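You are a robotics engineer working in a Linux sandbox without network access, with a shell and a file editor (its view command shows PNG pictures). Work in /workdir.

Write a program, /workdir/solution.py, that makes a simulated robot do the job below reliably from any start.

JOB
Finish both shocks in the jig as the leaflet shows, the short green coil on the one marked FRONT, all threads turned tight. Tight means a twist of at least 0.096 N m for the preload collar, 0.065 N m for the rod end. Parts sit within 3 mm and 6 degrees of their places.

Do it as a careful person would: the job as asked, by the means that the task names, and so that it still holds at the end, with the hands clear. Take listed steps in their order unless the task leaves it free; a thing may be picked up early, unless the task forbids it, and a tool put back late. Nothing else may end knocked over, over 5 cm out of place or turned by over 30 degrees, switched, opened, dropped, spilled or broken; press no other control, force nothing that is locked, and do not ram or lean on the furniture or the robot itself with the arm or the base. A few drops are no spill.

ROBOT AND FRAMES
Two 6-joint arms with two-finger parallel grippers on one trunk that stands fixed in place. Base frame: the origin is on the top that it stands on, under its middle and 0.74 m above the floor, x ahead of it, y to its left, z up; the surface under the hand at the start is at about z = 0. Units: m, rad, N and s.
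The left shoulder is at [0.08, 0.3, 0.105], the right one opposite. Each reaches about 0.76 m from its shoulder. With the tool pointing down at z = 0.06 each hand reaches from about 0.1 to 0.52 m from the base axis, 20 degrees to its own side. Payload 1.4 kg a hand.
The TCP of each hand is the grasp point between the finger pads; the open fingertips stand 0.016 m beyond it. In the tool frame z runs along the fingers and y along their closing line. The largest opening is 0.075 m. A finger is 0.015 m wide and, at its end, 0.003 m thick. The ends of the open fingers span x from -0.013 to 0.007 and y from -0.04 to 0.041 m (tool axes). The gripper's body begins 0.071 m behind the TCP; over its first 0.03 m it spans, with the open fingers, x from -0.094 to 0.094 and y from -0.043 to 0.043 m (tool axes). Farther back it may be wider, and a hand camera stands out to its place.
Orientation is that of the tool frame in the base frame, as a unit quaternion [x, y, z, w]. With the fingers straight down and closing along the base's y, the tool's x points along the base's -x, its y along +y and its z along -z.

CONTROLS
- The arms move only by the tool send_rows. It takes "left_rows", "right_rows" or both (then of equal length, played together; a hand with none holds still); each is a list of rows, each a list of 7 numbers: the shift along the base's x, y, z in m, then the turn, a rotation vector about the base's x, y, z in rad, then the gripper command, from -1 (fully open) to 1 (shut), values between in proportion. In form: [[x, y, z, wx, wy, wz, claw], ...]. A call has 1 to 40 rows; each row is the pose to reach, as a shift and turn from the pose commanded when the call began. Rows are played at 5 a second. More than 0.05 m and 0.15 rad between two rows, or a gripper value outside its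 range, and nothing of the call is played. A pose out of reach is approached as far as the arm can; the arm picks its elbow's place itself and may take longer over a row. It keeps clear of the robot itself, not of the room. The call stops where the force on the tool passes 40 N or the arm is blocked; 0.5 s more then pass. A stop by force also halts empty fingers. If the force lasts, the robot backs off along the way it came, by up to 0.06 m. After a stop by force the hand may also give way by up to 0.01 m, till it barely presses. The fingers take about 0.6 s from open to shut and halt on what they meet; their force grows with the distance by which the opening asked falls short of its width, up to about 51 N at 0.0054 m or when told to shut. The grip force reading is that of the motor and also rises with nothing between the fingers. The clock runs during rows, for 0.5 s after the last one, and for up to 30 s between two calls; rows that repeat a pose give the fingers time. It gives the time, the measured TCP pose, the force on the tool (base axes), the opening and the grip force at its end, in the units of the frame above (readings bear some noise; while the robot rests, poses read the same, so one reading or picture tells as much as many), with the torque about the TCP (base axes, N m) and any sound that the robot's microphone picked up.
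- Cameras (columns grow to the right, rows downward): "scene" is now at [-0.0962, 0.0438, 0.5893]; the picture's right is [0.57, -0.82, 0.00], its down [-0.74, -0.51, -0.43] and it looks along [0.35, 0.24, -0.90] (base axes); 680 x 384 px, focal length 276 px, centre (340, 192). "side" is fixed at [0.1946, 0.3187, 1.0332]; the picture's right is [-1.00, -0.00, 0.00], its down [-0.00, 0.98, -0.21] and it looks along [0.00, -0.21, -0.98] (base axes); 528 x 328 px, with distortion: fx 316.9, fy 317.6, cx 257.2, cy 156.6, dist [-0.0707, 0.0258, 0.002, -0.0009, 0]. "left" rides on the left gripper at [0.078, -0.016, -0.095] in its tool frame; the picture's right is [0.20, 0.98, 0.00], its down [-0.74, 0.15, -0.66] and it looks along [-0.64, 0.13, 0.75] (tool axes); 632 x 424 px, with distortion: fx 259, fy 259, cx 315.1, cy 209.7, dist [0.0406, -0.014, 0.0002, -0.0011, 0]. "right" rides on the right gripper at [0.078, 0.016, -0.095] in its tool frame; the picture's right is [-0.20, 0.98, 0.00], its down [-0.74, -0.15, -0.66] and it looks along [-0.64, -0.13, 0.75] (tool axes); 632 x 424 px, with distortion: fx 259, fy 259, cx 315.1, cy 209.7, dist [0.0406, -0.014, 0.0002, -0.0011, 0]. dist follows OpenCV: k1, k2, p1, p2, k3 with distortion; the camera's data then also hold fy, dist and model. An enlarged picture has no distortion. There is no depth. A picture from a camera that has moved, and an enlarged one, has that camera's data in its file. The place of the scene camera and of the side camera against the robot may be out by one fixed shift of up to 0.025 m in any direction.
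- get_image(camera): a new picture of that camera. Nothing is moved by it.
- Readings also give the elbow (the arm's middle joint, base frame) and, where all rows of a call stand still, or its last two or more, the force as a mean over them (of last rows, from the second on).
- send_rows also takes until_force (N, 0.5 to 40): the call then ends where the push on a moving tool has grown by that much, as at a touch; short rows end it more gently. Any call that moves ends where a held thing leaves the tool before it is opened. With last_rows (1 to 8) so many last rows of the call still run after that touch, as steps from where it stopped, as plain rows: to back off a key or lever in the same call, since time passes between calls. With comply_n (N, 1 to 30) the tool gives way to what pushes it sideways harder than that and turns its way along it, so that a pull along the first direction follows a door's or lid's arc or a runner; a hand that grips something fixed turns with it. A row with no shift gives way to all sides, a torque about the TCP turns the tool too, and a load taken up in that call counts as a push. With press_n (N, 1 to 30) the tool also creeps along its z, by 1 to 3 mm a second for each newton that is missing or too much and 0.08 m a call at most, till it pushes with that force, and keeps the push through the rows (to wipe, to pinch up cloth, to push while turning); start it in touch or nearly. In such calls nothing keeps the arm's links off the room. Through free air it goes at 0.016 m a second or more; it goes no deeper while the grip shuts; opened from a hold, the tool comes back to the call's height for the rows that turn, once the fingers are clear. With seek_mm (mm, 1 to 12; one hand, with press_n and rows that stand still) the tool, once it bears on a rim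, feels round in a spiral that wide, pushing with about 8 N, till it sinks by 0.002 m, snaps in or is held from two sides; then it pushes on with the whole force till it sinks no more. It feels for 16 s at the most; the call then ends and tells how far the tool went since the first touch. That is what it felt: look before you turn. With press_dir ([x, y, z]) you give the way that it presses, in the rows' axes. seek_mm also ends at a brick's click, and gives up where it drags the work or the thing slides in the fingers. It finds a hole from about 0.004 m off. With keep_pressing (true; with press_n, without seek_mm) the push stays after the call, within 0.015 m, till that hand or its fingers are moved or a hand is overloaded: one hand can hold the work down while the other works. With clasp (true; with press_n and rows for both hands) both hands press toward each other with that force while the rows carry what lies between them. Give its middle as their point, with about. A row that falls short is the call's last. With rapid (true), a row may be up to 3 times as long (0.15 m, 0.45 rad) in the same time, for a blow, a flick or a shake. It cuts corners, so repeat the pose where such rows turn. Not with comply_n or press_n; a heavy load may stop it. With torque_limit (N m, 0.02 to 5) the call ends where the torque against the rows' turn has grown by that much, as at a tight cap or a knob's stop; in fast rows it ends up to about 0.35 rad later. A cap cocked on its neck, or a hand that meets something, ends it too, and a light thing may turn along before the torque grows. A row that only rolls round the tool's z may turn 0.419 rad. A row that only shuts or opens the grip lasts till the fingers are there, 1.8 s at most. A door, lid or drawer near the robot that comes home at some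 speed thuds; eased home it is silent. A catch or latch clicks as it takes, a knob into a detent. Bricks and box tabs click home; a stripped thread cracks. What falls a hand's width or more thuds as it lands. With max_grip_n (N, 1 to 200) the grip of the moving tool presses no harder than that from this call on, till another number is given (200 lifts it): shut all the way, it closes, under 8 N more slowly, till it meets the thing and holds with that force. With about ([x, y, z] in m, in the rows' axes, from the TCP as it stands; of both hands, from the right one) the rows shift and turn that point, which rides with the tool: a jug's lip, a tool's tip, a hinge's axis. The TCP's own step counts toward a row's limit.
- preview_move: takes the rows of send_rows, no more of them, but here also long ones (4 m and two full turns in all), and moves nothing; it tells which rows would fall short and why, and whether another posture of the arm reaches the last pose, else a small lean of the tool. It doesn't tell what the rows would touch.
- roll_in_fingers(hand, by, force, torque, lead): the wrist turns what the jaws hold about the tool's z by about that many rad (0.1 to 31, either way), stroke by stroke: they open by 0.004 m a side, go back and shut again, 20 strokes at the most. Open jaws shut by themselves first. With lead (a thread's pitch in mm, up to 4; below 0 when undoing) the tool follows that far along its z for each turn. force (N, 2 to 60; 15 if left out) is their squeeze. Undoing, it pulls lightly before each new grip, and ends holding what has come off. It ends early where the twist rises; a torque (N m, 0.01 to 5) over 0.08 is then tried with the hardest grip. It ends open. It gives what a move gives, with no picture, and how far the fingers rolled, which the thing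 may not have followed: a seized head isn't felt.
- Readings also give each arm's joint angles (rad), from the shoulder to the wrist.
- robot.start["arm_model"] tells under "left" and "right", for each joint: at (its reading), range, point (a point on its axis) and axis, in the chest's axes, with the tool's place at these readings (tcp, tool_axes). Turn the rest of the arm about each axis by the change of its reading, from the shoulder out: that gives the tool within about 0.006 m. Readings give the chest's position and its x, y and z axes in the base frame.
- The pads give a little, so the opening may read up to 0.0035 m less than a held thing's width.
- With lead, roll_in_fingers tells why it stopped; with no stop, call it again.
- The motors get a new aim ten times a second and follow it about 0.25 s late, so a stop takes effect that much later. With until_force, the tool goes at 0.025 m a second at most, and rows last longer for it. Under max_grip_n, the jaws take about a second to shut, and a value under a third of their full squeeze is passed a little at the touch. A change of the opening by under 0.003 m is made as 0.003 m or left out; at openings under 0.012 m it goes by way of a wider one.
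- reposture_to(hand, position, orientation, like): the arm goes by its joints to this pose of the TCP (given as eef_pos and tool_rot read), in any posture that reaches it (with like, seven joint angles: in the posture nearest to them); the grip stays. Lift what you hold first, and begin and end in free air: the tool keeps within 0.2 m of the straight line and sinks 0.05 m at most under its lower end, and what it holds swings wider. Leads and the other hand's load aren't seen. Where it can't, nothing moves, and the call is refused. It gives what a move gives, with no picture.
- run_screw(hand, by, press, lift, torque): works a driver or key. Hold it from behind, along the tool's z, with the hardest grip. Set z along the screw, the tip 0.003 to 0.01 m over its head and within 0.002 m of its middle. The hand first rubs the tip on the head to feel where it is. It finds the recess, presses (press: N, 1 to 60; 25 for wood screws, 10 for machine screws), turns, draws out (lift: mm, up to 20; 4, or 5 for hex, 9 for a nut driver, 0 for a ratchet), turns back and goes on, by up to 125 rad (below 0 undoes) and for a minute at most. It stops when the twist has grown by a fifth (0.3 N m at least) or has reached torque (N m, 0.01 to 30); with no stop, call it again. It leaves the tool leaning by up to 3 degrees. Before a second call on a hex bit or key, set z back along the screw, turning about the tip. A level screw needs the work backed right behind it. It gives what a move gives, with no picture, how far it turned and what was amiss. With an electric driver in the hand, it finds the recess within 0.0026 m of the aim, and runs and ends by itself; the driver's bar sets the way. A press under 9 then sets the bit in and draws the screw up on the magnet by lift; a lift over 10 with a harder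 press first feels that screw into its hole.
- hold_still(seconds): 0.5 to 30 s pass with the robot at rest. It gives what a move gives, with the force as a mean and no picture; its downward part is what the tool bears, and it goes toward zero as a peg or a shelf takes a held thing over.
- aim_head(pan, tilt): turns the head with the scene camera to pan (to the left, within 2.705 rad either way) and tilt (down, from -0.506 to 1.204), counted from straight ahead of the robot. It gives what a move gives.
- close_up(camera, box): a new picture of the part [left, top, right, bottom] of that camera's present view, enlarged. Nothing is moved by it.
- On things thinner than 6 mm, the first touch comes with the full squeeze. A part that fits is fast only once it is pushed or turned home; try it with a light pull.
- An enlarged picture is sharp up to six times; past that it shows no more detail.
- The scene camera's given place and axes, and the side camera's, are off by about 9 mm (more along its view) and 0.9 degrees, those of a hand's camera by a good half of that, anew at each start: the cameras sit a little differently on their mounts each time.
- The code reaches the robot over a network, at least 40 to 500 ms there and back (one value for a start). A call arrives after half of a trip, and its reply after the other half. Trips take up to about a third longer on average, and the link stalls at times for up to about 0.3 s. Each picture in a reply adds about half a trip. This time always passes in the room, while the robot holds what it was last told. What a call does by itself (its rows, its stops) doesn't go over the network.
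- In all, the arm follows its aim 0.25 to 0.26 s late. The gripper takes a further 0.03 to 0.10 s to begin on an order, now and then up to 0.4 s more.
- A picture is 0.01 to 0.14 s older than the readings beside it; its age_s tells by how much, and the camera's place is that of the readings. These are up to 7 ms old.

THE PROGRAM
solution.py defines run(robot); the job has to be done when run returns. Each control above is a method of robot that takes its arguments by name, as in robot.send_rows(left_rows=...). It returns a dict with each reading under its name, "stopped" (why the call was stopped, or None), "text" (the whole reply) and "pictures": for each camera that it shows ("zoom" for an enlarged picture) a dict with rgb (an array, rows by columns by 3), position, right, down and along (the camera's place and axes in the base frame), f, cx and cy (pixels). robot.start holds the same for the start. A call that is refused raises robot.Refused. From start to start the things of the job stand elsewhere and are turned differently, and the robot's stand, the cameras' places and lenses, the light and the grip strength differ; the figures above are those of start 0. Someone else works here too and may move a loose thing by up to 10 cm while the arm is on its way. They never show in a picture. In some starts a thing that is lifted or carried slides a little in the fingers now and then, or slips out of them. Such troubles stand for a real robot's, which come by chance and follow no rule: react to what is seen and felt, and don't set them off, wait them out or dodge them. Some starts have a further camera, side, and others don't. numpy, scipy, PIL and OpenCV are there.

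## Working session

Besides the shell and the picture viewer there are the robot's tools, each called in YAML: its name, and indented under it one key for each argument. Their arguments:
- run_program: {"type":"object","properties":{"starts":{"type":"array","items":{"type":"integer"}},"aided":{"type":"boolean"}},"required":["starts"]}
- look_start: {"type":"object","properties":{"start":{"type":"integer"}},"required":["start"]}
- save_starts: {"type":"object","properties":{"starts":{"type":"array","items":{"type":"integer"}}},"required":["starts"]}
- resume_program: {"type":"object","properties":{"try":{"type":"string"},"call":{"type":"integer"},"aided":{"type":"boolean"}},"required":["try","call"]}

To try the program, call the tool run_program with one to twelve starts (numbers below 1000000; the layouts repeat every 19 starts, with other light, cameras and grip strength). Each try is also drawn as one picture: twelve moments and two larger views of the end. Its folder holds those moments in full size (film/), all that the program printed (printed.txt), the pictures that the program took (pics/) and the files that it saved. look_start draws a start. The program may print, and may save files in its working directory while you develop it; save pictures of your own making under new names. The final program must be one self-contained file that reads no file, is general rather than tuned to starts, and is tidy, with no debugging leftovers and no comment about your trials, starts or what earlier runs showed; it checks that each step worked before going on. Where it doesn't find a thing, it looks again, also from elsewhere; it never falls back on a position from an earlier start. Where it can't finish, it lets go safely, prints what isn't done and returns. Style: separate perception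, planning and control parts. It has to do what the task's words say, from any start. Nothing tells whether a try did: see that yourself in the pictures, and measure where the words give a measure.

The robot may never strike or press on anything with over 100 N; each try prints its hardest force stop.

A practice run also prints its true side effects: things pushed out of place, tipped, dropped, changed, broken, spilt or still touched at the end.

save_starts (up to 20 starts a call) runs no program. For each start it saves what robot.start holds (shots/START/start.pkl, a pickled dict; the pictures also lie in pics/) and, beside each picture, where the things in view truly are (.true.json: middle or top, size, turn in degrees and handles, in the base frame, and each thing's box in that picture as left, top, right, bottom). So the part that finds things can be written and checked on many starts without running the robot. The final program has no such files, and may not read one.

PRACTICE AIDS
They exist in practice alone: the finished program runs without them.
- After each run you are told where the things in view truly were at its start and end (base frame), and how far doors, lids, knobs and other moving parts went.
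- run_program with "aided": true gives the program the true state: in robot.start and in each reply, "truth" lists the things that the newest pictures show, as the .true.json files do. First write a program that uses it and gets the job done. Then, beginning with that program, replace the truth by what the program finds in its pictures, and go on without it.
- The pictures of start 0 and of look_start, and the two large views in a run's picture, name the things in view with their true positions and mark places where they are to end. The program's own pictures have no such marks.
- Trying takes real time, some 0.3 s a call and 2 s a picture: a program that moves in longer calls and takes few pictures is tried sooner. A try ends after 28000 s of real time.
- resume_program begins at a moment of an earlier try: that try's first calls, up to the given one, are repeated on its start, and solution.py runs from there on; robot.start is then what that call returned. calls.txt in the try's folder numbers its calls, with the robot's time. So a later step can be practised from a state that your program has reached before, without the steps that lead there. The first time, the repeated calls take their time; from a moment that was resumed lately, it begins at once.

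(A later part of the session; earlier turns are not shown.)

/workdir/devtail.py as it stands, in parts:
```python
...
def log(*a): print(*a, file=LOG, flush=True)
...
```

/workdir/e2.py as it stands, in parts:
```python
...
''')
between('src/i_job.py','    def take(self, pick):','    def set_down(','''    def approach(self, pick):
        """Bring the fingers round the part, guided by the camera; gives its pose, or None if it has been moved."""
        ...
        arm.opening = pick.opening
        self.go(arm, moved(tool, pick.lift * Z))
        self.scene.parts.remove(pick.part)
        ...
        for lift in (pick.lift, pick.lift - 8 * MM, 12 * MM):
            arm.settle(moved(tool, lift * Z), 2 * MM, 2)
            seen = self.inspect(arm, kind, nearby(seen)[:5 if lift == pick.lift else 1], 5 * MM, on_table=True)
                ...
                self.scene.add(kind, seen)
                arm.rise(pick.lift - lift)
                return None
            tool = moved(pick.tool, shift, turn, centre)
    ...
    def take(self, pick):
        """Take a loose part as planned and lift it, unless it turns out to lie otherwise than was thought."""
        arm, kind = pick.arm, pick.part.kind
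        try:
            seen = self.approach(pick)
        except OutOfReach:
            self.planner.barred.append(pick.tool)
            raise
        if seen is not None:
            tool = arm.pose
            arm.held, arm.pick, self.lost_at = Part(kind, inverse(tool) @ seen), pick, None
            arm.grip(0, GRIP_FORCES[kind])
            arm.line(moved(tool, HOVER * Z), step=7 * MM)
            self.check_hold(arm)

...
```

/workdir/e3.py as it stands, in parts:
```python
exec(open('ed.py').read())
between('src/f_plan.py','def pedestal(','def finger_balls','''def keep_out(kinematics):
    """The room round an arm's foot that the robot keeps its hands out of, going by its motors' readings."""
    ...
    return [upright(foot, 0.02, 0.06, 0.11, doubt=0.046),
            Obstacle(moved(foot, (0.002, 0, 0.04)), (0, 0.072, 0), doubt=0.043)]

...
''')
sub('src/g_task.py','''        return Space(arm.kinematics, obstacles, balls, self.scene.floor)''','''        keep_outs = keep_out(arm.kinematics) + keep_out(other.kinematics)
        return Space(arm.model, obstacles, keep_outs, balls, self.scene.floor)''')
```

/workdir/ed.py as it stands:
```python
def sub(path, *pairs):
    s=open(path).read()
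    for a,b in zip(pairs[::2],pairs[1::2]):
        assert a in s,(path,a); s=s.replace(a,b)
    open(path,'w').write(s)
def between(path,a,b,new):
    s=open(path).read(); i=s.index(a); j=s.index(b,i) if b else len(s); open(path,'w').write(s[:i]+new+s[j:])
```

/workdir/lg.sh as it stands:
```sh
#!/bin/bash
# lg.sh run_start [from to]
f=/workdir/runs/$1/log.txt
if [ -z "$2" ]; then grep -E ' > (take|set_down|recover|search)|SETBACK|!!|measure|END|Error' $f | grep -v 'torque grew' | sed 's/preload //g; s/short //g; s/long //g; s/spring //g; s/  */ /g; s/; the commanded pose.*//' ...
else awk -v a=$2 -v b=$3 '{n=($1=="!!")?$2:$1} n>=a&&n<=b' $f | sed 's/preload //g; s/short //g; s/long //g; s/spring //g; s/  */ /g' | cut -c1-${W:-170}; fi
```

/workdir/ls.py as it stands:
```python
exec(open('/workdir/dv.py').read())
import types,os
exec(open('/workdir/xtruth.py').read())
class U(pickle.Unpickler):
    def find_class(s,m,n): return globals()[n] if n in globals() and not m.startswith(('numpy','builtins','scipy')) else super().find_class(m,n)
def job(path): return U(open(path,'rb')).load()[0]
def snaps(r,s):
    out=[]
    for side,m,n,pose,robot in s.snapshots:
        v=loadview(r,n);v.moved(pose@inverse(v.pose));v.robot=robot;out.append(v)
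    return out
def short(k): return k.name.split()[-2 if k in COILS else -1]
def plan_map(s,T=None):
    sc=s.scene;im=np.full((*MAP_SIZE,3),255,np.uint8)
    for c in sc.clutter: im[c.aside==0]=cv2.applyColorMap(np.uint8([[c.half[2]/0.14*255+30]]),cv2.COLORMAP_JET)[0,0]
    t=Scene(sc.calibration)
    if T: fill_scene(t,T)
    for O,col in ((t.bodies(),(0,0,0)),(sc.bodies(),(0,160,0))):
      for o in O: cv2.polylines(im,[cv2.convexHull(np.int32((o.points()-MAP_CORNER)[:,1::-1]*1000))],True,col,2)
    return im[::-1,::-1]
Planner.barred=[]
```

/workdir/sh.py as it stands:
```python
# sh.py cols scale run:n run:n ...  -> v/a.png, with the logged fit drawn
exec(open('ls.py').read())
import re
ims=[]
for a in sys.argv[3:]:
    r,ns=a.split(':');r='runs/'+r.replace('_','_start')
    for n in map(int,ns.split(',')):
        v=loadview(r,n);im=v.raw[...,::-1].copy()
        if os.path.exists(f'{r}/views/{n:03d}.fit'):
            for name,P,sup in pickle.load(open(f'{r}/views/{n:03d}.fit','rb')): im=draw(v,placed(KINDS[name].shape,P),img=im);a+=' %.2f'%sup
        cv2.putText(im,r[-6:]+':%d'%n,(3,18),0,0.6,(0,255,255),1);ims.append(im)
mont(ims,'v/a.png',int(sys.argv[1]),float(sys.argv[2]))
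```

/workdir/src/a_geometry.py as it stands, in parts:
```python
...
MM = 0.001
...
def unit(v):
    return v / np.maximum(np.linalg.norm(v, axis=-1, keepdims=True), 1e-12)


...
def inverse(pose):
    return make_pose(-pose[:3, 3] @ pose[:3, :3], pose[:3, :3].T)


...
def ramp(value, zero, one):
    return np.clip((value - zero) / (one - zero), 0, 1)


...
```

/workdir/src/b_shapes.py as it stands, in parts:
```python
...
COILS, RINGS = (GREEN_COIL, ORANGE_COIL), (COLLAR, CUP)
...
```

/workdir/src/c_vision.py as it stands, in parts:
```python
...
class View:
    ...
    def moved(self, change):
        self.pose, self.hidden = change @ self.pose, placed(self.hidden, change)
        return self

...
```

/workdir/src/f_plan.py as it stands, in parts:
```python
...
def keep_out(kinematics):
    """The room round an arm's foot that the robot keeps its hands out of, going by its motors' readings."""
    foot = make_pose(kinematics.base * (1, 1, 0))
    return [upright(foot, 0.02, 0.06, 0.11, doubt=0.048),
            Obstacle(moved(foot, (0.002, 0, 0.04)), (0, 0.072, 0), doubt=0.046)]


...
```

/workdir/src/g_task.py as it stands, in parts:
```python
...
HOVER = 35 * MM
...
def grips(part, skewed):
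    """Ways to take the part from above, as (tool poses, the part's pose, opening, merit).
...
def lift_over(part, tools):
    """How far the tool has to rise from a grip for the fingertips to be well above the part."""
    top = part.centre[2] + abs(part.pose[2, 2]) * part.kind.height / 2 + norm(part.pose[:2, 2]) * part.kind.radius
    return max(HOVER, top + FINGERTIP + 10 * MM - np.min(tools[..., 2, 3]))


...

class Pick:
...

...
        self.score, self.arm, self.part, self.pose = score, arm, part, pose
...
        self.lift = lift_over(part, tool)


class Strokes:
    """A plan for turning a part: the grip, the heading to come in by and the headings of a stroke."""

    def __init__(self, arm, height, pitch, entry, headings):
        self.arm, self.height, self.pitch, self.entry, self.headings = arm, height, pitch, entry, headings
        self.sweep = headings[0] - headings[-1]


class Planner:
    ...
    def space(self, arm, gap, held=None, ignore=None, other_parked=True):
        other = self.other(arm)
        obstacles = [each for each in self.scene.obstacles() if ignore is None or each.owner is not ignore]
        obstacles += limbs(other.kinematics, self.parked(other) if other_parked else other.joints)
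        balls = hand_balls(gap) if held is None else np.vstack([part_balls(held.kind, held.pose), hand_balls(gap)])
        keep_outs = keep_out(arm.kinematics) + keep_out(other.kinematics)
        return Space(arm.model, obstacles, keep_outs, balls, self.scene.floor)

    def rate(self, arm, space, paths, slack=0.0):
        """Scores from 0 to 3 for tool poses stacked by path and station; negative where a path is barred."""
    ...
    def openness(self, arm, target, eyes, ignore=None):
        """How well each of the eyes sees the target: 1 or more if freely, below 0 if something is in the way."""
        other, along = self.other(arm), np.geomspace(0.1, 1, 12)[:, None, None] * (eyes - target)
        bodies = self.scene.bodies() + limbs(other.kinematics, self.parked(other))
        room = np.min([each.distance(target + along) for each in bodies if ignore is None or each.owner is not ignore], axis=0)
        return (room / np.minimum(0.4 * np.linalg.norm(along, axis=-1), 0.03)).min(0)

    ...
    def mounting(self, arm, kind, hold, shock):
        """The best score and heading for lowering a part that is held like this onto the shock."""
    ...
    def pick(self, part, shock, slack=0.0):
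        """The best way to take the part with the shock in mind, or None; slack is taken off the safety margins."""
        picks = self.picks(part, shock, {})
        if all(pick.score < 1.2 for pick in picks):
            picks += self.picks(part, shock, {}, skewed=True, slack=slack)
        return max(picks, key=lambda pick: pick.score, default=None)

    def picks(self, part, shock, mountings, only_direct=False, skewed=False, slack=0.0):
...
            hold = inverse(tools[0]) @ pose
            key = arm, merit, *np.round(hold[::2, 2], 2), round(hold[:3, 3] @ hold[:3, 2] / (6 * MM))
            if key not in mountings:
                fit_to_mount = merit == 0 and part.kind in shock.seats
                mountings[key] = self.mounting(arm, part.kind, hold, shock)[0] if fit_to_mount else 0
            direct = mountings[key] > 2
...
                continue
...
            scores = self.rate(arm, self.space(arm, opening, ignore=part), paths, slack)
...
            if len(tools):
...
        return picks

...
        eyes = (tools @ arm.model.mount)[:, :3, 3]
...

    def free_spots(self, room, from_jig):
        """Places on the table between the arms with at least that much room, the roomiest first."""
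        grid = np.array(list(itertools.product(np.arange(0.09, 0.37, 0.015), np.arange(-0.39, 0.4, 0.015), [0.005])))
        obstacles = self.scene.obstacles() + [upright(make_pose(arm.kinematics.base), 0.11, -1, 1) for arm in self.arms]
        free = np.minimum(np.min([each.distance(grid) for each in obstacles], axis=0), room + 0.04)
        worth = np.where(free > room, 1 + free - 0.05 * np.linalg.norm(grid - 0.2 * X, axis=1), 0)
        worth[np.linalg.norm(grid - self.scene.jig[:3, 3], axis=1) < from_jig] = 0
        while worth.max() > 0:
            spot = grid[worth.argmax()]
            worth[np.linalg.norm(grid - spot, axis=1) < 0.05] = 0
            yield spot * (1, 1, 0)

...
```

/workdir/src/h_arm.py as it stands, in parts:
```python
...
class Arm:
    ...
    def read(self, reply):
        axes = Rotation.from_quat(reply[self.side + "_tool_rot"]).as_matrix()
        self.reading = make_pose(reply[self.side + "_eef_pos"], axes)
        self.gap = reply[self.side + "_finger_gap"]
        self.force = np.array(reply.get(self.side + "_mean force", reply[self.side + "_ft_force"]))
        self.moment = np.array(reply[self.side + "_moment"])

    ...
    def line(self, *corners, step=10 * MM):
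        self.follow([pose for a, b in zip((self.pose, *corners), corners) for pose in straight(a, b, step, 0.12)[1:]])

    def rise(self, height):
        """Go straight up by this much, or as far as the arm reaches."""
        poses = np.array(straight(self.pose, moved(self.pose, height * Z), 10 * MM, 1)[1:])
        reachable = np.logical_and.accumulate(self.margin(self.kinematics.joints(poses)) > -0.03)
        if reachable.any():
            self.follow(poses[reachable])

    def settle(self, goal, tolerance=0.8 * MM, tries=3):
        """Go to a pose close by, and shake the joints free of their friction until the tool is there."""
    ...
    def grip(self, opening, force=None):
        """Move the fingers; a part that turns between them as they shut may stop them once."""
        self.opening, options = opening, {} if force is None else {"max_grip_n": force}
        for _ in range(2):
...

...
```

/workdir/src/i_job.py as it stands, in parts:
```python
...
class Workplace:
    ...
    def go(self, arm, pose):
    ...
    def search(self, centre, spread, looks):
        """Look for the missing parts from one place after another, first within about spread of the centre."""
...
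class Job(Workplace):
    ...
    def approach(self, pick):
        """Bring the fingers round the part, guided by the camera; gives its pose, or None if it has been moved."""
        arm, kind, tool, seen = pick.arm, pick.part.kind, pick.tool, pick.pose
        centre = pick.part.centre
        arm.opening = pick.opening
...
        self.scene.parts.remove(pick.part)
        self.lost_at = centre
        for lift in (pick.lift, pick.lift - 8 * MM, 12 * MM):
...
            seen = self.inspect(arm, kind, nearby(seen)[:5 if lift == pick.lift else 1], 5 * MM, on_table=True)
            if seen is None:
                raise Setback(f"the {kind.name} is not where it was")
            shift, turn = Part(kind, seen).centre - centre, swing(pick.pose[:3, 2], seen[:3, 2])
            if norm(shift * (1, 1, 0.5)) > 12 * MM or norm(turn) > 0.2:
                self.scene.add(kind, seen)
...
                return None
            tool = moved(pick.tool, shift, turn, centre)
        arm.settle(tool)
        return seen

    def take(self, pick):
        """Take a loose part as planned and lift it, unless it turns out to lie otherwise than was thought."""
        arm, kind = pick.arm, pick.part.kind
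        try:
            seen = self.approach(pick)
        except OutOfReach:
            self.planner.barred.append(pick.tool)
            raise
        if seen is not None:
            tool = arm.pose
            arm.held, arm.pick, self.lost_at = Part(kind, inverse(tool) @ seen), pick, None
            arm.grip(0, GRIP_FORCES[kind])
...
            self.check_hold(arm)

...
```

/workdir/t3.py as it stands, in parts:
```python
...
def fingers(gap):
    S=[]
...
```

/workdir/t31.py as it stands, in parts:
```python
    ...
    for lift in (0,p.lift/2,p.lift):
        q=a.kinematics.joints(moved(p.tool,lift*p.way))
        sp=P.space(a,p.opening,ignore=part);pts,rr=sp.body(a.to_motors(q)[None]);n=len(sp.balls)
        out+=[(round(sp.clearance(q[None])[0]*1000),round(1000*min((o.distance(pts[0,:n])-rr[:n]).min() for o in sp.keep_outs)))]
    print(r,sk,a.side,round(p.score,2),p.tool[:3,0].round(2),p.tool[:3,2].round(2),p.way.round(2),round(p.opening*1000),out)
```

```bash
cd /workdir && cat > e4.py <<'EOF'
exec(open('ed.py').read())
sub('src/f_plan.py','doubt=0.046)','doubt=0.048)','doubt=0.043)','doubt=0.046)')
between('src/g_task.py','class Pick:','class Strokes:','''class Pick:
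    """A planned grip on a part, the way up from it, and whether the part can be mounted without a new grip."""

    def __init__(self, score, arm, part, pose, tool, way, opening, direct):
        self.score, self.arm, self.part, self.pose = score, arm, part, pose
        self.tool, self.way, self.opening, self.direct = tool, way, opening, direct
        self.lift = lift_over(part, tool)


''')
between('src/g_task.py','    def picks(self','    def free_spots(','''    def picks(self, part, shock, mountings, only_direct=False, skewed=False, slack=0.0):
        """The best pick for each arm and kind of grip; to a skewed grip the hand may also come along its fingers."""
        picks, slants = [], (0, 0.6) if skewed else (0,)
        for (tools, pose, opening, merit), arm, slant in itertools.product(grips(part, skewed), self.arms, slants):
            hold = inverse(tools[0]) @ pose
            key = arm, merit, *np.round(hold[::2, 2], 2), round(hold[:3, 3] @ hold[:3, 2] / (6 * MM))
            if key not in mountings:
                fit_to_mount = merit == 0 and part.kind in shock.seats
                mountings[key] = self.mounting(arm, part.kind, hold, shock)[0] if fit_to_mount else 0
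            direct = mountings[key] > 2
            if only_direct and not direct:
                continue
            ways = (1 - slant) * Z + slant * tools[:, :3, 2] / tools[:, 2:3, 2]
            paths = np.repeat(tools[:, None], 3, axis=1)
            paths[..., :3, 3] += np.linspace(0, lift_over(part, tools) * ways, 3, axis=1)
            scores = self.rate(arm, self.space(arm, opening, ignore=part), paths, slack)
            tools, ways, scores = tools[scores > 0], ways[scores > 0], scores[scores > 0]
            if len(tools):
                scores += merit + 0.5 * direct * mountings[key] - 0.1 * slant - self.awkwardness(arm, part, tools)
                best = scores.argmax()
                picks.append(Pick(scores[best], arm, part, pose, tools[best], ways[best], opening, direct))
        return picks

    def awkwardness(self, arm, part, tools):
        """What speaks against each of these grips: a leaning hand, or a poor view of the part."""
        eyes = (tools @ arm.model.mount)[:, :3, 3]
        end_on = ramp(np.abs(unit(eyes - part.centre) @ part.pose[:3, 2]), 0.87, 0.96) * (part.kind in COILS)
        hidden = ramp(self.openness(arm, part.centre, eyes, part), 0.3, -0.3)
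        return np.abs(tools[:, 2, 1]) + 0.9 * (np.arcsin(tools[:, 2, 0]) + 0.25) ** 2 + hidden + end_on

''')
sub('src/i_job.py','self.go(arm, moved(tool, pick.lift * Z))','self.go(arm, moved(tool, pick.lift * pick.way))',
'arm.settle(moved(tool, lift * Z), 2 * MM, 2)','arm.settle(moved(tool, lift * pick.way), 2 * MM, 2)',
'                arm.rise(pick.lift - lift)\n','                arm.line(moved(tool, pick.lift * pick.way))\n',
'arm.line(moved(tool, HOVER * Z), step=7 * MM)','arm.line(moved(tool, HOVER * pick.way), step=7 * MM)')
sub('t31.py','lift*Z','lift*p.way','round(p.opening*1000),','p.way.round(2),round(p.opening*1000),')
EOF
python e4.py; time python t31.py; cat t10.py
```

```text
034 True left 0.3 [-0.93 -0.16  0.34] [-0.36  0.1  -0.93] [ 0.23 -0.06  1.  ] 34 [(7, 5), (6, 4), (10, 9)]
034 True left 0.29 [-0.85 -0.17  0.5 ] [-0.49 -0.09 -0.87] [0.34 0.06 1.  ] 34 [(6, 5), (7, 5), (12, 11)]
034 True left 0.04 [-0.97 -0.14  0.18] [-0.19  0.12 -0.97] [ 0.12 -0.08  1.  ] 34 [(5, 4), (4, 3), (6, 5)]
034 True left 0.01 [-0.11  0.92  0.38] [-0.2   0.36 -0.91] [ 0.13 -0.24  1.  ] 20 [(3, 6), (7, 5), (10, 9)]
034 True left -0.13 [-0.11  0.96  0.25] [-0.19  0.23 -0.96] [0. 0. 1.] 20 [(2, 3), (3, 2), (2, 1)]
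036 True left 0.54 [-0.94 -0.13  0.32] [-0.32 -0.05 -0.95] [0.2  0.03 1.  ] 34 [(7, 8), (7, 6), (9, 8)]
036 True left 0.45 [-0.98 -0.11  0.15] [-0.15 -0.03 -0.99] [0.09 0.02 1.  ] 34 [(7, 6), (6, 5), (6, 5)]
036 True left 0.3 [-0.87 -0.15  0.48] [-0.47 -0.08 -0.88] [0.32 0.05 1.  ] 34 [(7, 5), (6, 4), (10, 9)]
036 True left -0.02 [-0.09  0.86  0.5 ] [-0.18  0.48 -0.86] [ 0.13 -0.34  1.  ] 20 [(5, 3), (4, 3), (9, 7)]
036 True left -0.04 [-0.09  0.92  0.38] [-0.17  0.36 -0.92] [ 0.11 -0.24  1.  ] 20 [(3, 3), (3, 2), (6, 5)]
exec(open('dv.py').read())
import json,types
exec(open('xtruth.py').read())
def mk(n):
    rb=types.SimpleNamespace(start=pickle.load(open(f'shots/{n}/start.pkl','rb')));T={}
    for f in glob.glob(f'shots/{n}/pics/*.true.json'):
        d=json.load(open(f));d=d if isinstance(d,list) else d.get('things',d)
        for t in d:T[t['name'],tuple(t['centre'])]=t
    T=list(T.values());arms=[Arm(rb,h) for h in ('left','right')];sc=Scene(Calibration([a.model for a in arms]));sc.calibration.jig=true_jig(T);fill_scene(sc,T);sc.floor=-1;sc.limits[:]=.62,.53,.5
    return sc,Planner(sc,arms),T
if __name__=='__main__':
  for n in map(int,sys.argv[1:]):
    sc,pl,T=mk(n);out=[];t0=time.time()
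    for step in range(4):
        for shock in SHOCKS:
            kind=list(shock.seats)[step];c=[p for p in sc.parts if p.kind is kind]
            P=[p for p in (pl.pick(p,shock) for p in c) if p]
            if not P: out.append('%s NONE%d'%(kind.name[-3:],len(c))+''.join(str((p.centre*1000).round()) for p in c))
            else:
                p=max(P,key=lambda p:p.score);sc.parts.remove(p.part);H=inverse(p.tool)@p.pose;o='%s %s%.1f/%d'%(kind.name[-3:]+('' if p.direct else '%d'%(p.opening*1000)),p.arm.side[0],p.score,np.arctan2(-H[0,2],-H[2,2])/DEG)
                if not p.direct:
                    p.arm.pick=p;p.arm.gap=p.opening-.008;p.arm.held=Part(kind,H);R=pl.relay(p.arm,shock)@H;p.arm.held=None;p=pl.pick(Part(kind,R),shock);H=inverse(p.tool)@p.pose
                    o+='>%s%.1f/%d%s'%(p.arm.side[0],p.score,np.arctan2(-H[0,2],-H[2,2])/DEG,'' if p.direct else 'NO')
                out.append(o)
            sc.mounted[shock].append(kind)
            if step in (0,3):
                sw=lambda:getattr(pl.strokes(kind,shock),'sweep',0)/DEG
                if sw()<55:
                    b=pl.blocker(shock,lambda:sw()>55);out[-1]+='[%d %s]'%(sw(),b and b.part.kind.name[:5])
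                    if b:
                        sc.parts.remove(b.part);b.arm.pick=b;b.arm.gap=b.opening-.008;b.arm.held=Part(b.part.kind,inverse(b.tool)@b.pose);sc.parts.append(Part(b.part.kind,pl.relay(b.arm,FRONT)@b.arm.held.pose));b.arm.held=None
                out[-1]+='(%d)'%sw()
    print(n,' | '.join(out),'%.0fs'%(time.time()-t0),flush=True)
real	0m7.739s
user	0m7.513s
sys	0m0.332s
```

```bash
cd /workdir && (python t10.py 0 1 2 3 4 5 6 7 8 9 > o1 2>&1 & python t10.py 10 11 12 13 14 15 16 17 18 > o2 2>&1; wait; cat o1 o2 | cut -c1-220); grep -n "" runs/036_start62/log.txt | sed -n '/^[0-9]*: *16[0-9] /,/^[0-9]*: *200 /p' | grep -v "settle\|add_jig" | sed 's/^[0-9]*: *//; s/  */ /g; s/; the commanded.*//' | cut -c1-130 | head -40;  W=200 ./lg.sh 036_start62 594 612
```

```text
0 lar l4.2/29(130) | lar l4.1/29(70) | oil l4.3/29 | oil l4.2/29 | cup l4.2/20 | cup r4.2/29 | end23 r2.1/132>r4.0/92(210) | end31 l1.2/-99>r3.9/-67(149) 21s
1 lar r4.2/29(110) | lar r3.6/20(59) | oil l4.2/40 | oil r4.3/29 | cup l4.2/29 | cup r3.7/40 | end l3.9/-67(170) | end22 l2.4/140>r3.9/-59(140) 14s
2 lar l4.2/20(119) | lar r4.0/20[0 short](220) | oil l4.0/-70 | oil l4.0/29 | cup l3.8/29 | cup l2.3/50 | end r4.0/-59(210) | end r3.2/92(150) 21s
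3 lar l4.2/29(110) | lar r4.2/20(110) | oil l3.6/-59 | oil35 l2.8/-80>l3.8/70 | cup l4.2/29 | cup l4.1/40 | end l3.7/-67(200) | end23 l2.7/100>r3.9/-59(150) 35s
4 lar l4.2/29(130) | lar r4.2/29(210) | oil l3.6/-70 | oil l3.6/70 | cup l4.2/29 | cup r4.2/29 | end l3.9/-67(210) | end l1.9/84(149) 9s
5 lar l4.1/40(210) | lar r4.0/20(80) | oil r4.2/29 | oil r4.2/29 | cup l4.2/29 | cup r3.1/-19 | end r3.6/92(170) | end l3.7/100(169) 10s
6 lar l4.2/29(90) | lar r4.1/40(110) | oil l4.3/29 | oil r4.2/40 | cup l4.2/29 | cup l4.1/29 | end23 l2.9/116>r3.8/92(170) | end34 l-1.3/6>r3.9/-59(140) 30s
7 lar l4.2/29(110) | lar l4.2/29(90) | oil l4.3/29 | oil r4.3/29 | cup l4.2/29 | cup l4.0/29 | end l3.6/92(170) | end23 r2.4/-84>r3.9/-67(140) 14s
8 lar r4.1/40(130) | lar r4.1/40(200) | oil l4.3/29 | oil l4.3/29 | cup l4.1/40 | cup r3.5/40 | end r3.9/92(210) | end23 r2.8/132>r3.9/91(149) 15s
9 lar l4.2/29(80) | lar r4.2/29[0 short](119) | oil l4.2/29 | oil l4.2/40 | cup r4.2/29 | cup r4.2/29 | end31 l1.9/140>l3.8/92(150) | end19 r1.4/-84>r3.9/-59(149) 33s
10 lar l4.2/29(110) | lar r4.1/29(110) | oil r3.9/70 | oil r3.5/-59 | cup l4.2/29 | cup r4.2/29 | end l3.9/-59(170) | end l3.4/92(140) 10s
11 lar l4.2/29(110) | lar l4.1/40(80) | oil l4.3/29 | oil r4.3/29 | cup l4.2/29 | cup l3.8/29 | end r3.7/92(170) | end23 r2.8/108>l3.7/92(140) 13s
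12 lar l4.2/29(60) | lar r4.1/40(80) | oil l4.3/29 | oil l4.2/29 | cup r4.2/29 | cup r4.2/29 | end l3.9/-59(200) | end l1.8/68(150) 11s
13 lar r4.2/29(200) | lar39 l-0.4/-9>r4.1/20(130) | oil l4.2/29 | oil l3.8/80 | cup l4.2/29 | cup l4.1/40 | end l3.6/92(170) | end23 l2.5/-99>l4.0/92(169) 28s
14 lar l4.2/20(100) | lar l3.7/29(100) | oil l4.2/29 | oil l4.1/29 | cup r4.1/40 | cup l3.2/29 | end r3.9/-59(210) | end l3.5/84(149) 10s
15 lar r4.1/40(120) | lar r3.9/29(60) | oil35 r2.6/-70>l3.8/70 | oil l4.2/40 | cup l4.2/29 | cup r3.2/-19 | end r2.8/-59(170) | end22 r2.0/124>l3.9/91(169) 23s
16 lar l4.2/29(110) | lar r4.1/29(90) | oil l4.3/29 | oil l4.2/40 | cup l4.2/29 | cup r4.2/29 | end23 l2.5/-107>l3.9/-67(170) | end22 l1.8/140>l3.8/92(140) 20s
17 lar l4.2/29(110) | lar r4.2/29(110) | oil l4.2/40 | oil l3.7/80 | cup l4.2/29 | cup r3.8/9 | end r3.8/92(170) | end23 l2.2/-67>r3.9/-59(140) 15s
18 lar l4.2/29[0 long ](110) | lar r4.2/29[50 short](110) | oil l4.3/29 | oil l4.2/29 | cup l4.2/29 | cup r3.7/40 | end r3.6/84(170) | end r3.8/-67(140) 13s
160 follow -> lag [ 0. -0.3 -2.3] j[ 1 -9 2 -2 1 0] F[1.7 5.1 0.7] M[-0.02 -0.05 -0.04] gap 39.9
!! 162 send_rows stopped in row 2 (right hand): the torque grew by the amount asked
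162 SETBACK in follow: stopped in row 2 (right hand): the torque grew by the amount asked
163 follow -> lag [-1.7 1.4 -2.3] j[ -1 8 -19 18 9 33] F[-0.1 0.3 0.2] M[-0.05 0.01 0.17] gap 28.3
163 bears_twist -> False
163 stroke -> False
165 follow -> lag [-2.4 1.8 -3.5] j[ -6 -10 0 1 6 2] F[ 1.7 3.9 -0.2] M[ 0. 0.09 -0.05] gap 40.3
!! 167 send_rows stopped in row 3 (right hand): the torque grew by the amount asked
167 SETBACK in follow: stopped in row 3 (right hand): the torque grew by the amount asked
168 follow -> lag [-1.5 1.4 -2.2] j[ -2 10 -21 19 6 44] F[-0.9 -1.6 -0.1] M[0.01 0.05 0.19] gap 28.3
168 bears_twist -> False
168 stroke -> False
170 follow -> lag [-0.8 0.2 -2.5] j[-3 -6 -3 2 -3 6] F[-0.4 0. -0.1] M[-0.01 0.03 -0.03] gap 40.3
!! 175 send_rows stopped in row 3 (right hand): the torque grew by the amount asked
175 SETBACK in follow: stopped in row 3 (right hand): the torque grew by the amount asked
176 follow -> lag [-1.8 1.1 -0.3] j[ -2 11 -14 10 8 32] F[-0.7 -2.5 0.2] M[-0.05 0.07 0.19] gap 28.3
176 bears_twist -> False
176 stroke -> False
179 follow -> lag [ 0.7 -0.9 -3.5] j[ 0 -20 14 -11 -4 15] F[3.9 1.7 0.6] M[-0.03 -0.01 0.05] gap 40.3
180 follow -> lag [ 1. -0.9 -5.7] j[ 9 -15 -2 2 13 16] F[1.4 1.2 0.2] M[0.03 0.04 0.01] gap 40.3
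180 SETBACK in run: the preload collar does not come tight
180 SETBACK in tighten: the preload collar does not come tight
180 > recover t=326
181 visit [ 0.3 -0.05 0.06] -> right
183 fit_part preload collar -> Fit(0.77,88,<[297.6 -45.4 32.9] z[-0. -0.02 1. ]>)
183 measure preload collar FRONT -> 0.0009
183 > tighten preload collar FRONT t=328
183 strokes preload collar FRONT -> Strokes(right p-12 [160. -40.])
183 strokes preload collar FRONT -> Strokes(right p-12 [160. -40.])
183 > run t=328
187 follow -> lag [-0.2 0.9 5.9] j[-1 17 1 -3 3 1] F[0.1 0. 1.2] M[0.02 0.08 0.03] gap 39.7
188 follow -> lag [ 0.3 0.2 -2.1] j[-2 -9 1 2 -5 -4] F[-1. -0.9 -0.5] M[-0.01 -0.01 -0.04] gap 39.7
!! 193 send_rows stopped in row 3 (right hand): the torque grew by the amount asked
193 SETBACK in follow: stopped in row 3 (right hand): the torque grew by the amount asked
194 follow -> lag [-1.2 1.4 -0.1] j[ -2 9 -11 9 6 31] F[-1.5 -1.4 0.5] M[ 0.12 -0.05 0.22] gap 28.3
194 bears_twist -> True
194 stroke -> True
196 follow -> lag [-1.1 0.5 1.9] j[-6 8 -5 -1 -5 13] F[ 0.9 0.6 -0.8] M[0.03 0.02 0.01] gap 40.3
197 follow -> lag [-0.4 1.2 -4.2] j[ -8 -4 -10 11 -10 1] F[-1. -0.4 -1.5] M[-0.03 -0.06 -0.03] gap 40.3
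198 visit [ 0.3 -0.05 0.06] -> right
 594 settle -> [-0.2 0.3 0.4 0.2 0. 0. ]
 596 follow -> lag [-0.3 1.4 -9.5] j[ -1 -20 -10 9 -2 -4] F[ 0.3 -0.8 -1.2] M[-0.04 0. 0. ] gap 13.2 part <[193.2 -30.9 35.8] z[-0.22 -0.97 -0.11]>
 597 fit_part rod end -> Fit(0.93,159,<[193.5 -29.9 38.4] z[-0.22 -0.96 -0.16]>)
 597 check_hold left -> rod end<[22.1 -0.3 6.9] z[-0.98 0. 0.21]>([0.196, -0.045, 0.034], -13.0, 99, {'fo
 597 > run t=1206
 600 fit_part rod end -> Fit(0.83,148,<[ 295. -130.7 155.2] z[ 0. -0. 1.]>)
 600 check_hold left -> rod end<[22.2 -0.3 6.8] z[-0.98 0. 0.22]>([0.299, -0.134, 0.171], 39.0, 1, {'foot
 601 follow -> lag [-3. -0. 0.3] j[ 3 7 -7 -2 -10 1] F[-1. 1.8 0.9] M[ 0.02 -0.02 -0.01] gap 13.2 part <[ 297.9 -130.1 152.1] z[-0.01 0. 1. ]>
 602 settle -> [ 0.1 0.9 -0.9 -0.1 0.1 -0.1]
 604 fit_part rod end -> Fit(0.85,148,<[ 298.3 -129.9 146.6] z[0. 0. 1.]>)
 604 check_hold left -> rod end<[22.2 -0.3 6.7] z[-0.98 0. 0.22]>([0.304, -0.132, 0.163], 40.0, 1, {'foot
 605 settle -> [-0.1 -0.1 0.1 0. -0.1 -0.2]
 606 follow -> lag [ 0.3 -0.4 4.5] j[-2 9 4 -5 -4 2] F[0.1 1.1 2.7] M[ 0.1 0.04 -0.03] gap 13.2 part <[ 299.7 -129.5 136.5] z[-0. 0.01 1. ]>
 607 follow -> lag [ 0.3 0.3 -12.3] j[ -1 -21 -9 4 -1 0] F[ 0. -0.5 -2.6] M[-0.16 -0.02 0.03] gap 13.2 part <[ 299.9 -129. 137.9] z[ 0.01 -0.01 1. ]>
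 610 SETBACK in settle: the hand is held up
 611 follow -> lag [ 1.8 0.8 -18.9] j[ -4 -29 -12 -4 3 6] F[ 1. -1.8 -4.2] M[-0.15 0.05 0.03] gap 13.2 part <[ 298.6 -128.1 138.2] z[ 0.04 -0.07 1. ]>
 611 SETBACK in run: the hand is held up
 611 > recover t=1230
```

```bash
cd /workdir && cat > t40.py <<'EOF'
import re,glob,sys
for f in sorted(glob.glob('runs/%s_*/log.txt'%sys.argv[1])):
    L=open(f).read().split('\n');on=False;out=[]
    for l in L:
        if '> complete' in l: on='rod end' in l;tip=123.7 if 'FRONT' in l else 139.6
        if not on: continue
        if '> run' in l or '> tighten' in l:
            if len(out)>2: print(f[5:16].replace('start',''),' '.join(out[2:]))
            out=[]
        m=re.search(r'follow.*F\[(.*?)\].*part <\[(.*?)\]',l)
        if m and float(m[2].split()[2])>100: out.append('%.1f(%.0f)'%(float(m[2].split()[2])-tip,float(m[1].split()[2])))
        elif 'settle' in l and out: out.append('s')
EOF
python t40.py 036; W=170 ./lg.sh 036_start59 556 564; python sh.py 3 0.6 036_59:558,563,564
```

```text
036_50 s 1.4(2) 2.1(-5) s 1.6(4) 1.6(3) 1.2(2) 3.3(-2) s s 4.0(3) 9.4(-0) s 0.8(3) 0.9(4)
036_52 s 2.0(2) 7.8(-3) s 2.0(1) 1.8(2) -5.0(-1) 8.3(-2) s s 1.1(4) 6.7(-2) s -0.3(3) -0.3(2) -0.5(1) -0.4(3)
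036_52 s 3.4(3) 5.9(-1) s 0.9(2) 1.0(2)
036_54 s 3.0(4) 6.0(-2) s 2.2(3) 0.6(1) 0.7(1)
036_54 s 1.9(4) 4.4(-3) s 1.1(2) -1.0(2) -0.5(1)
036_58 s -0.2(2) 1.2(-4) s 2.8(2) 3.1(2) 0.3(1) 0.3(2)
036_58 s 1.6(3) 3.9(-2) s 1.7(3) -1.2(-0) -1.0(2)
036_59 s 0.6(1) 2.9(-2) s 4.2(2) 1.0(2) 1.6(1)
036_59 s 2.1(2) 6.9(-1) s -0.7(1) -0.6(2)
036_60 s 1.0(3) 2.8(-2) s 3.7(4) 4.4(4) 4.4(3) 6.3(-1) s s 3.7(4) 8.1(-2) s 3.2(4) 0.8(2) 1.1(3)
036_60 s 3.8(4) 8.6(-3) s 1.0(2) 1.1(2)
036_61 s 2.9(4) 8.4(-2) s 3.3(3) 0.6(3) 0.7(4)
036_61 s 0.8(3) 4.6(-3) s 1.1(2) 1.0(1) -1.5(2) -1.3(2)
036_62 s 1.3(3) 5.7(-3) s 1.1(5) 0.4(3) -1.4(3) -1.4(2)
036_62 s -3.1(3) -1.7(-3) s -1.4(-4) 16.7(-1) s s s s s
036_62 s 4.4(3) 7.2(-1) s 1.5(3) 1.6(3)
036_66 s 5.2(3) 6.2(-1) s 5.5(4) 5.3(4) 5.5(2) 7.5(-0) s s 5.3(3) 8.7(-1) s 5.3(3) 2.8(2) 2.4(3)
036_66 s 4.0(3) 6.4(-2) s 1.4(2) 1.5(4)
036_67 s 1.1(2) 3.2(-2) s 3.4(3) 1.4(4) 1.3(3)
036_67 s 0.5(4) 6.7(-1) s 0.5(3) 0.7(1) -2.4(2) -2.1(2)
 557 settle -> [ 0.3 0.2 -0.7 -0.1 0. -0.4]
 559 follow -> lag [-2.3 -1. -6.2] j[ -1 -10 -13 8 1 3] F[ 0.1 -0.3 -1.6] M[-0.02 -0.04 0. ] gap 13.3 part <[323.4 -86.5 36.5] z[ 0.88 -0.46 -0.12]>
 560 fit_part rod end -> Fit(0.95,167,<[323.4 -85.6 38.4] z[ 0.87 -0.47 -0.16]>)
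 560 check_hold right -> rod end<[21.7 0.6 9.6] z[-1. -0.01 0.08]>([0.333, -0.091, 0.037], 62.0, 98, {'foo
 560 > run t=1245
 563 fit_part rod end -> Fit(0.53,89,<[263.8 21.5 160.2] z[-0.01 -0.03 1. ]>)
 564 fit_part rod end -> Fit(0.53,90,<[263.8 21.7 160.2] z[-0.01 -0.04 1. ]>)
 564 check_hold right -> rod end<[21.7 0.6 9.6] z[-1. -0.01 0.08]>([0.251, 0.02, 0.174], -169.0, 0, {'foot
 564 SETBACK in run: the rod end can't be made out in the fingers
 564 > recover t=1252Traceback (most recent call last):
  File "/workdir/sh.py", line 8, in <module>
    v=loadview(r,n);im=v.raw[...,::-1].copy()
  File "<string>", line 44, in loadview
FileNotFoundError: [Errno 2] No such file or directory: 'runs/036_start59/views/558.pkl'
```

View /workdir/v/a.png

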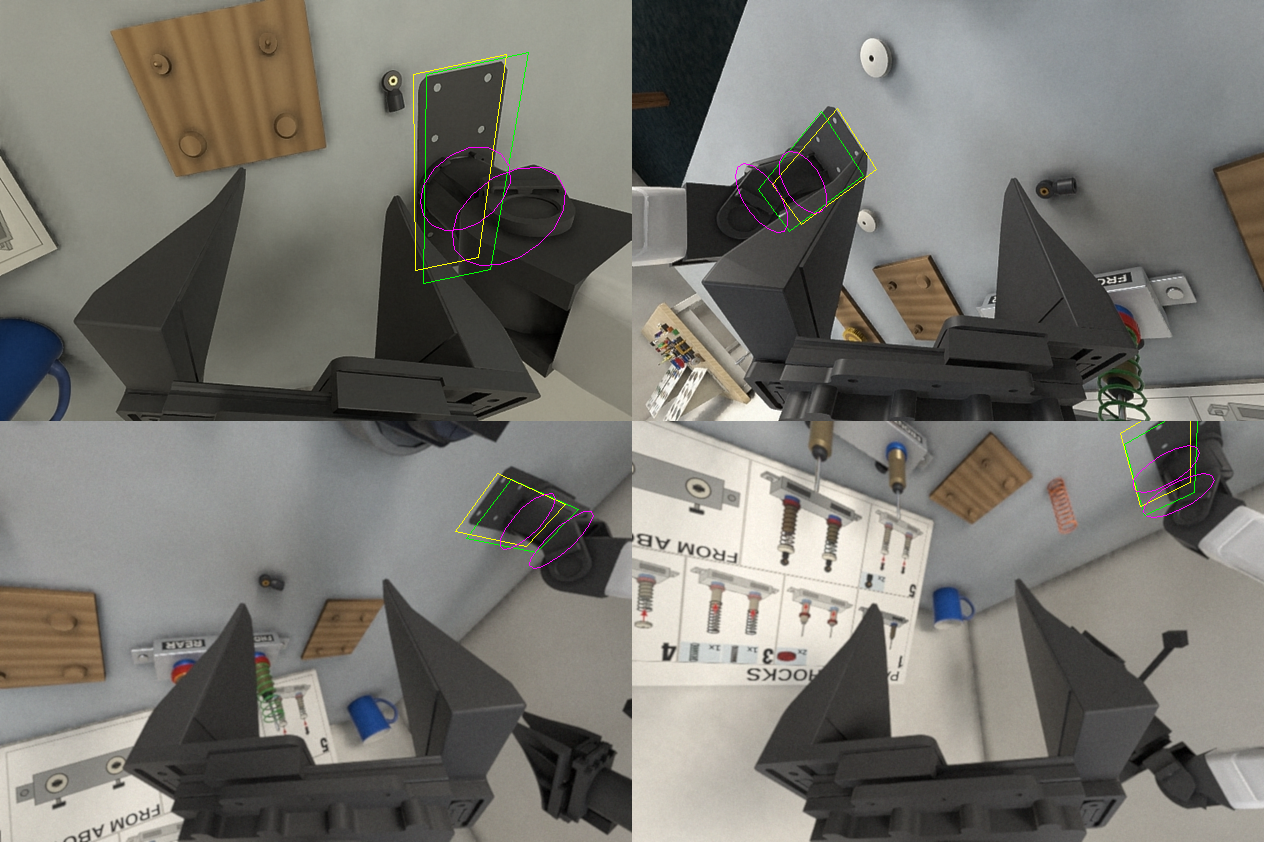

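```bash
cd /workdir && python sh.py 2 0.9 036_59:560,563; grep -h "fit_part rod end" runs/036_*/log.txt | sed 's/.*Fit(//; s/[,<\[]/ /g; s/\]/ /g' | awk '{k=($5>135?"held":($5>100?"mounted":"table")); h[k" "int($1*10)]++} END{for(k in h) print k,h[k]}' | sort | tr '\n' ';'; sed -n 1,165p src/c_vision.py
```

```text
held 5 2;held 7 3;held 8 12;held 9 33;mounted 10 1;mounted 5 1;mounted 7 5;mounted 8 14;mounted 9 26;table 2 2;table 3 1;table 4 2;table 5 2;table 6 5;table 7 12;table 8 62;table 9 66;
# =============================================================================
# Perception: pictures, colours and fitting of known shapes to edges
# =============================================================================


class View:
    """An undistorted picture, scaled so that the table's grey is (1, 1, 1), and its camera's pose."""

    def __init__(self, picture, pose, grey):
        self.raw, self.grey = np.ascontiguousarray(picture["rgb"]), np.float32(grey)
        self.focal = picture["f"]
        self.centre = np.array([picture["cx"], picture["cy"]]) - 0.5
        self.size = np.array(self.raw.shape[1::-1])
        self.pose = pose
        self.hidden = []

    @property
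    def rgb(self):
        return self.raw / self.grey

    @property
    def eye(self):
        return self.pose[:3, 3]

    def downward(self):
        return self.rays(np.indices(self.size).T)[..., 2] < -0.35

    def moved(self, change):
        self.pose, self.hidden = change @ self.pose, placed(self.hidden, change)
        return self

    def project(self, points):
        local = (points - self.eye) @ self.pose[:3, :3]
        return self.focal * local[..., :2] / np.maximum(local[..., 2:], 1e-6) + self.centre

    def rays(self, pixels):
        flat = (np.asarray(pixels) - self.centre) / self.focal
        return unit(flat @ self.pose[:3, :2].T + self.pose[:3, 2])

    def on_level(self, pixels, height):
        rays = self.rays(pixels)
        return self.eye + rays * (height - self.eye[2]) / np.minimum(rays[..., 2:], -1e-3)

    def contains(self, pixels, border=0):
        return ((pixels >= border) & (pixels <= self.size - 1 - border)).all(-1)


def sample(image, grid):
    return cv2.remap(image, np.float32(grid), None, cv2.INTER_LINEAR, borderMode=cv2.BORDER_REPLICATE)


PALE = (METAL, WHITE_WALL, WHITE)
HUES = {  # hue, its half width, and the saturations at which likeness is 0 and 1
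    BLUE: (216, 22, 0.25, 0.7),
    RED: (0, 10, 0.3, 0.65),
    BRASS: (39, 14, 0.1, 0.35),
    GREEN: (127, 32, 0.1, 0.35),
    ORANGE: (17.5, 6.5, 0.14, 0.45),
    WOOD: (32, 7, 0.25, 0.45),
}


def likeness(material, rgb):
    """How much each colour of an image looks like the material: 0 not at all, 1 or more fully."""
    hue, saturation, value = np.moveaxis(cv2.cvtColor(np.ascontiguousarray(rgb), cv2.COLOR_RGB2HSV), -1, 0)
    if material == BLACK:
        return np.maximum(np.log(0.95 / (value + 0.03)) / 0.7 - 5 * np.maximum(saturation * value - 0.05, 0), 0)
    if material in PALE:
        return ramp(saturation, 0.45, 0.3) * ramp(value, 0.15, 0.3)
    centre, width, dull, full = HUES[material]
    off = np.abs((hue - centre + 180) % 360 - 180)
    return (ramp(off, 1.5 * width, width) * ramp(value, 0.06, 0.15)
            * np.clip((saturation - dull) / (full - dull), 0, 1.3))


def visible_edges(view, shape, others, spacing):
    """Contour points of the shape at which the material changes, as (points, normals, materials).

    The normals lie in the picture and point away from the material that is named.
    """
    points, tangents = [], []
    for solid, pose in shape:
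        own_points, own_tangents = solid.contours((view.eye - pose[:3, 3]) @ pose[:3, :3], spacing)
        points.append(transform(pose, own_points))
        tangents.append(own_tangents @ pose[:3, :3].T)
    points, tangents = np.vstack(points), np.vstack(tangents)
    inside = view.contains(view.project(points), 4)
    points, tangents = points[inside], tangents[inside]
    pixels = view.project(points)
    normals = unit(view.project(points + 0.1 * MM * tangents) - pixels) @ np.array([[0, 1], [-1, 0]])
    rays = view.rays(np.vstack([pixels + step * normals for step in (-0.3, 0.3, -2.5, 2.5)]))
    depth, kind = (a.reshape(4, -1) for a in cast(shape, view.eye, rays))
    other_depth, other_kind = (a.reshape(4, -1) for a in cast(others, view.eye, rays))
    own = depth < other_depth
    kind = np.where(own, kind, other_kind)
    distance = np.linalg.norm(points - view.eye, axis=1)
    keep = ((depth[:2].max(0) > distance - 0.7 * MM) & (other_depth.min(0) > distance - 4 * MM) & own[:2].any(0)
            & (kind[0] != kind[1]) & (kind[0] == kind[2]) & (kind[1] == kind[3]))
    first = own[0] * kind[0] > own[1] * kind[1]
    return points[keep], np.where(first[:, None], normals, -normals)[keep], np.where(first, *kind[:2])[keep]


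def find_edges(view, pixels, normals, materials, reach):
    """Search along each normal for the material's edge; gives its offset and a weight from 0 to 1."""
    steps = np.arange(-reach - 4, reach + 5)
    lines, beside = pixels[:, None] + steps[:, None] * normals[:, None], normals[:, None, ::-1] * (1, -1)
    strips = sum(sample(view.raw, lines + side * beside) / view.grey for side in (-1, 0, 1))
    strips = cv2.GaussianBlur(strips / 3, (5, 1), 0.7)
    slope = np.linalg.norm(strips[:, 2:] - strips[:, :-2], axis=2)
    before, here, after = slope[:, 2:-4], slope[:, 3:-3], slope[:, 4:-2]
    quality = np.zeros_like(here)
    for material in np.unique(materials):
        rows = materials == material
        like = likeness(material, strips[rows])
        inner, outer = (like[:, 1:-7] + like[:, 2:-6]) / 2, (like[:, 6:-2] + like[:, 7:-1]) / 2
        if material in PALE:
            sharpness = (here - 2 * slope[:, :-6])[rows] / (strips[rows, 4:-4].max(2) + 0.3)
            contrast = ramp(sharpness, 0.005, 0.04) * (0.3 if material == METAL else 1)
        else:
            contrast = ramp(inner - outer, 0.03, 0.35) * ramp(here[rows], 0.03, 0.12)
        quality[rows] = ramp(inner, 0.2, 0.7) * contrast
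    quality *= (here >= before) & (here >= after)
    strength = here ** np.where(np.isin(materials, PALE), 0.05, 0.3)[:, None]
    best = (quality * strength * np.exp(-0.8 * (steps[4:-4] / reach) ** 2)).argmax(1)
    rows = np.arange(len(best))
    before, here, after = before[rows, best], here[rows, best], after[rows, best]
    offset = best - reach + np.clip(0.5 * (after - before) / np.maximum(2 * here - before - after, 1e-6), -0.5, 0.5)
    return offset, quality[rows, best]


def edge_jacobian(view, points, normals, origin):
    """How far each point moves along its normal in the picture for a shift and a turn about origin."""
    local = (points - view.eye) @ view.pose[:3, :3]
    slope = np.c_[normals, -(normals * local[:, :2]).sum(1) / local[:, 2]] * view.focal / local[:, 2:]
    slope = slope @ view.pose[:3, :3].T
    return np.c_[slope, np.cross(points - origin, slope)]


class Fit:
    """A fitted pose, the information matrix that the pictures gave, and the share of edges found."""

    def __init__(self, pose, information, support, count):
        self.pose, self.information, self.support, self.count = pose, information, support, count


NO_FIT = Fit(ORIGIN, np.zeros((6, 6)), 0.0, 0)


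def belief(shift, turn, axes=ORIGIN[:3, :3]):
    """The information matrix of a pose that is known to these standard deviations; the turn is about the axes."""
    return block_diag(np.eye(3) / np.square(shift), axes / np.square(turn) @ axes.T)


def fit_shape(views, shape, pose, prior, others=(), reaches=(14, 8, 4, 3), expected=None):
    """Fit a shape's pose to the edges in the views.

    prior is the information matrix of the expected pose (the starting pose by default).
    shape may be a function of the view.
    """
    expected = pose if expected is None else expected
    result = NO_FIT
    for reach in reaches:
        rows = []
```

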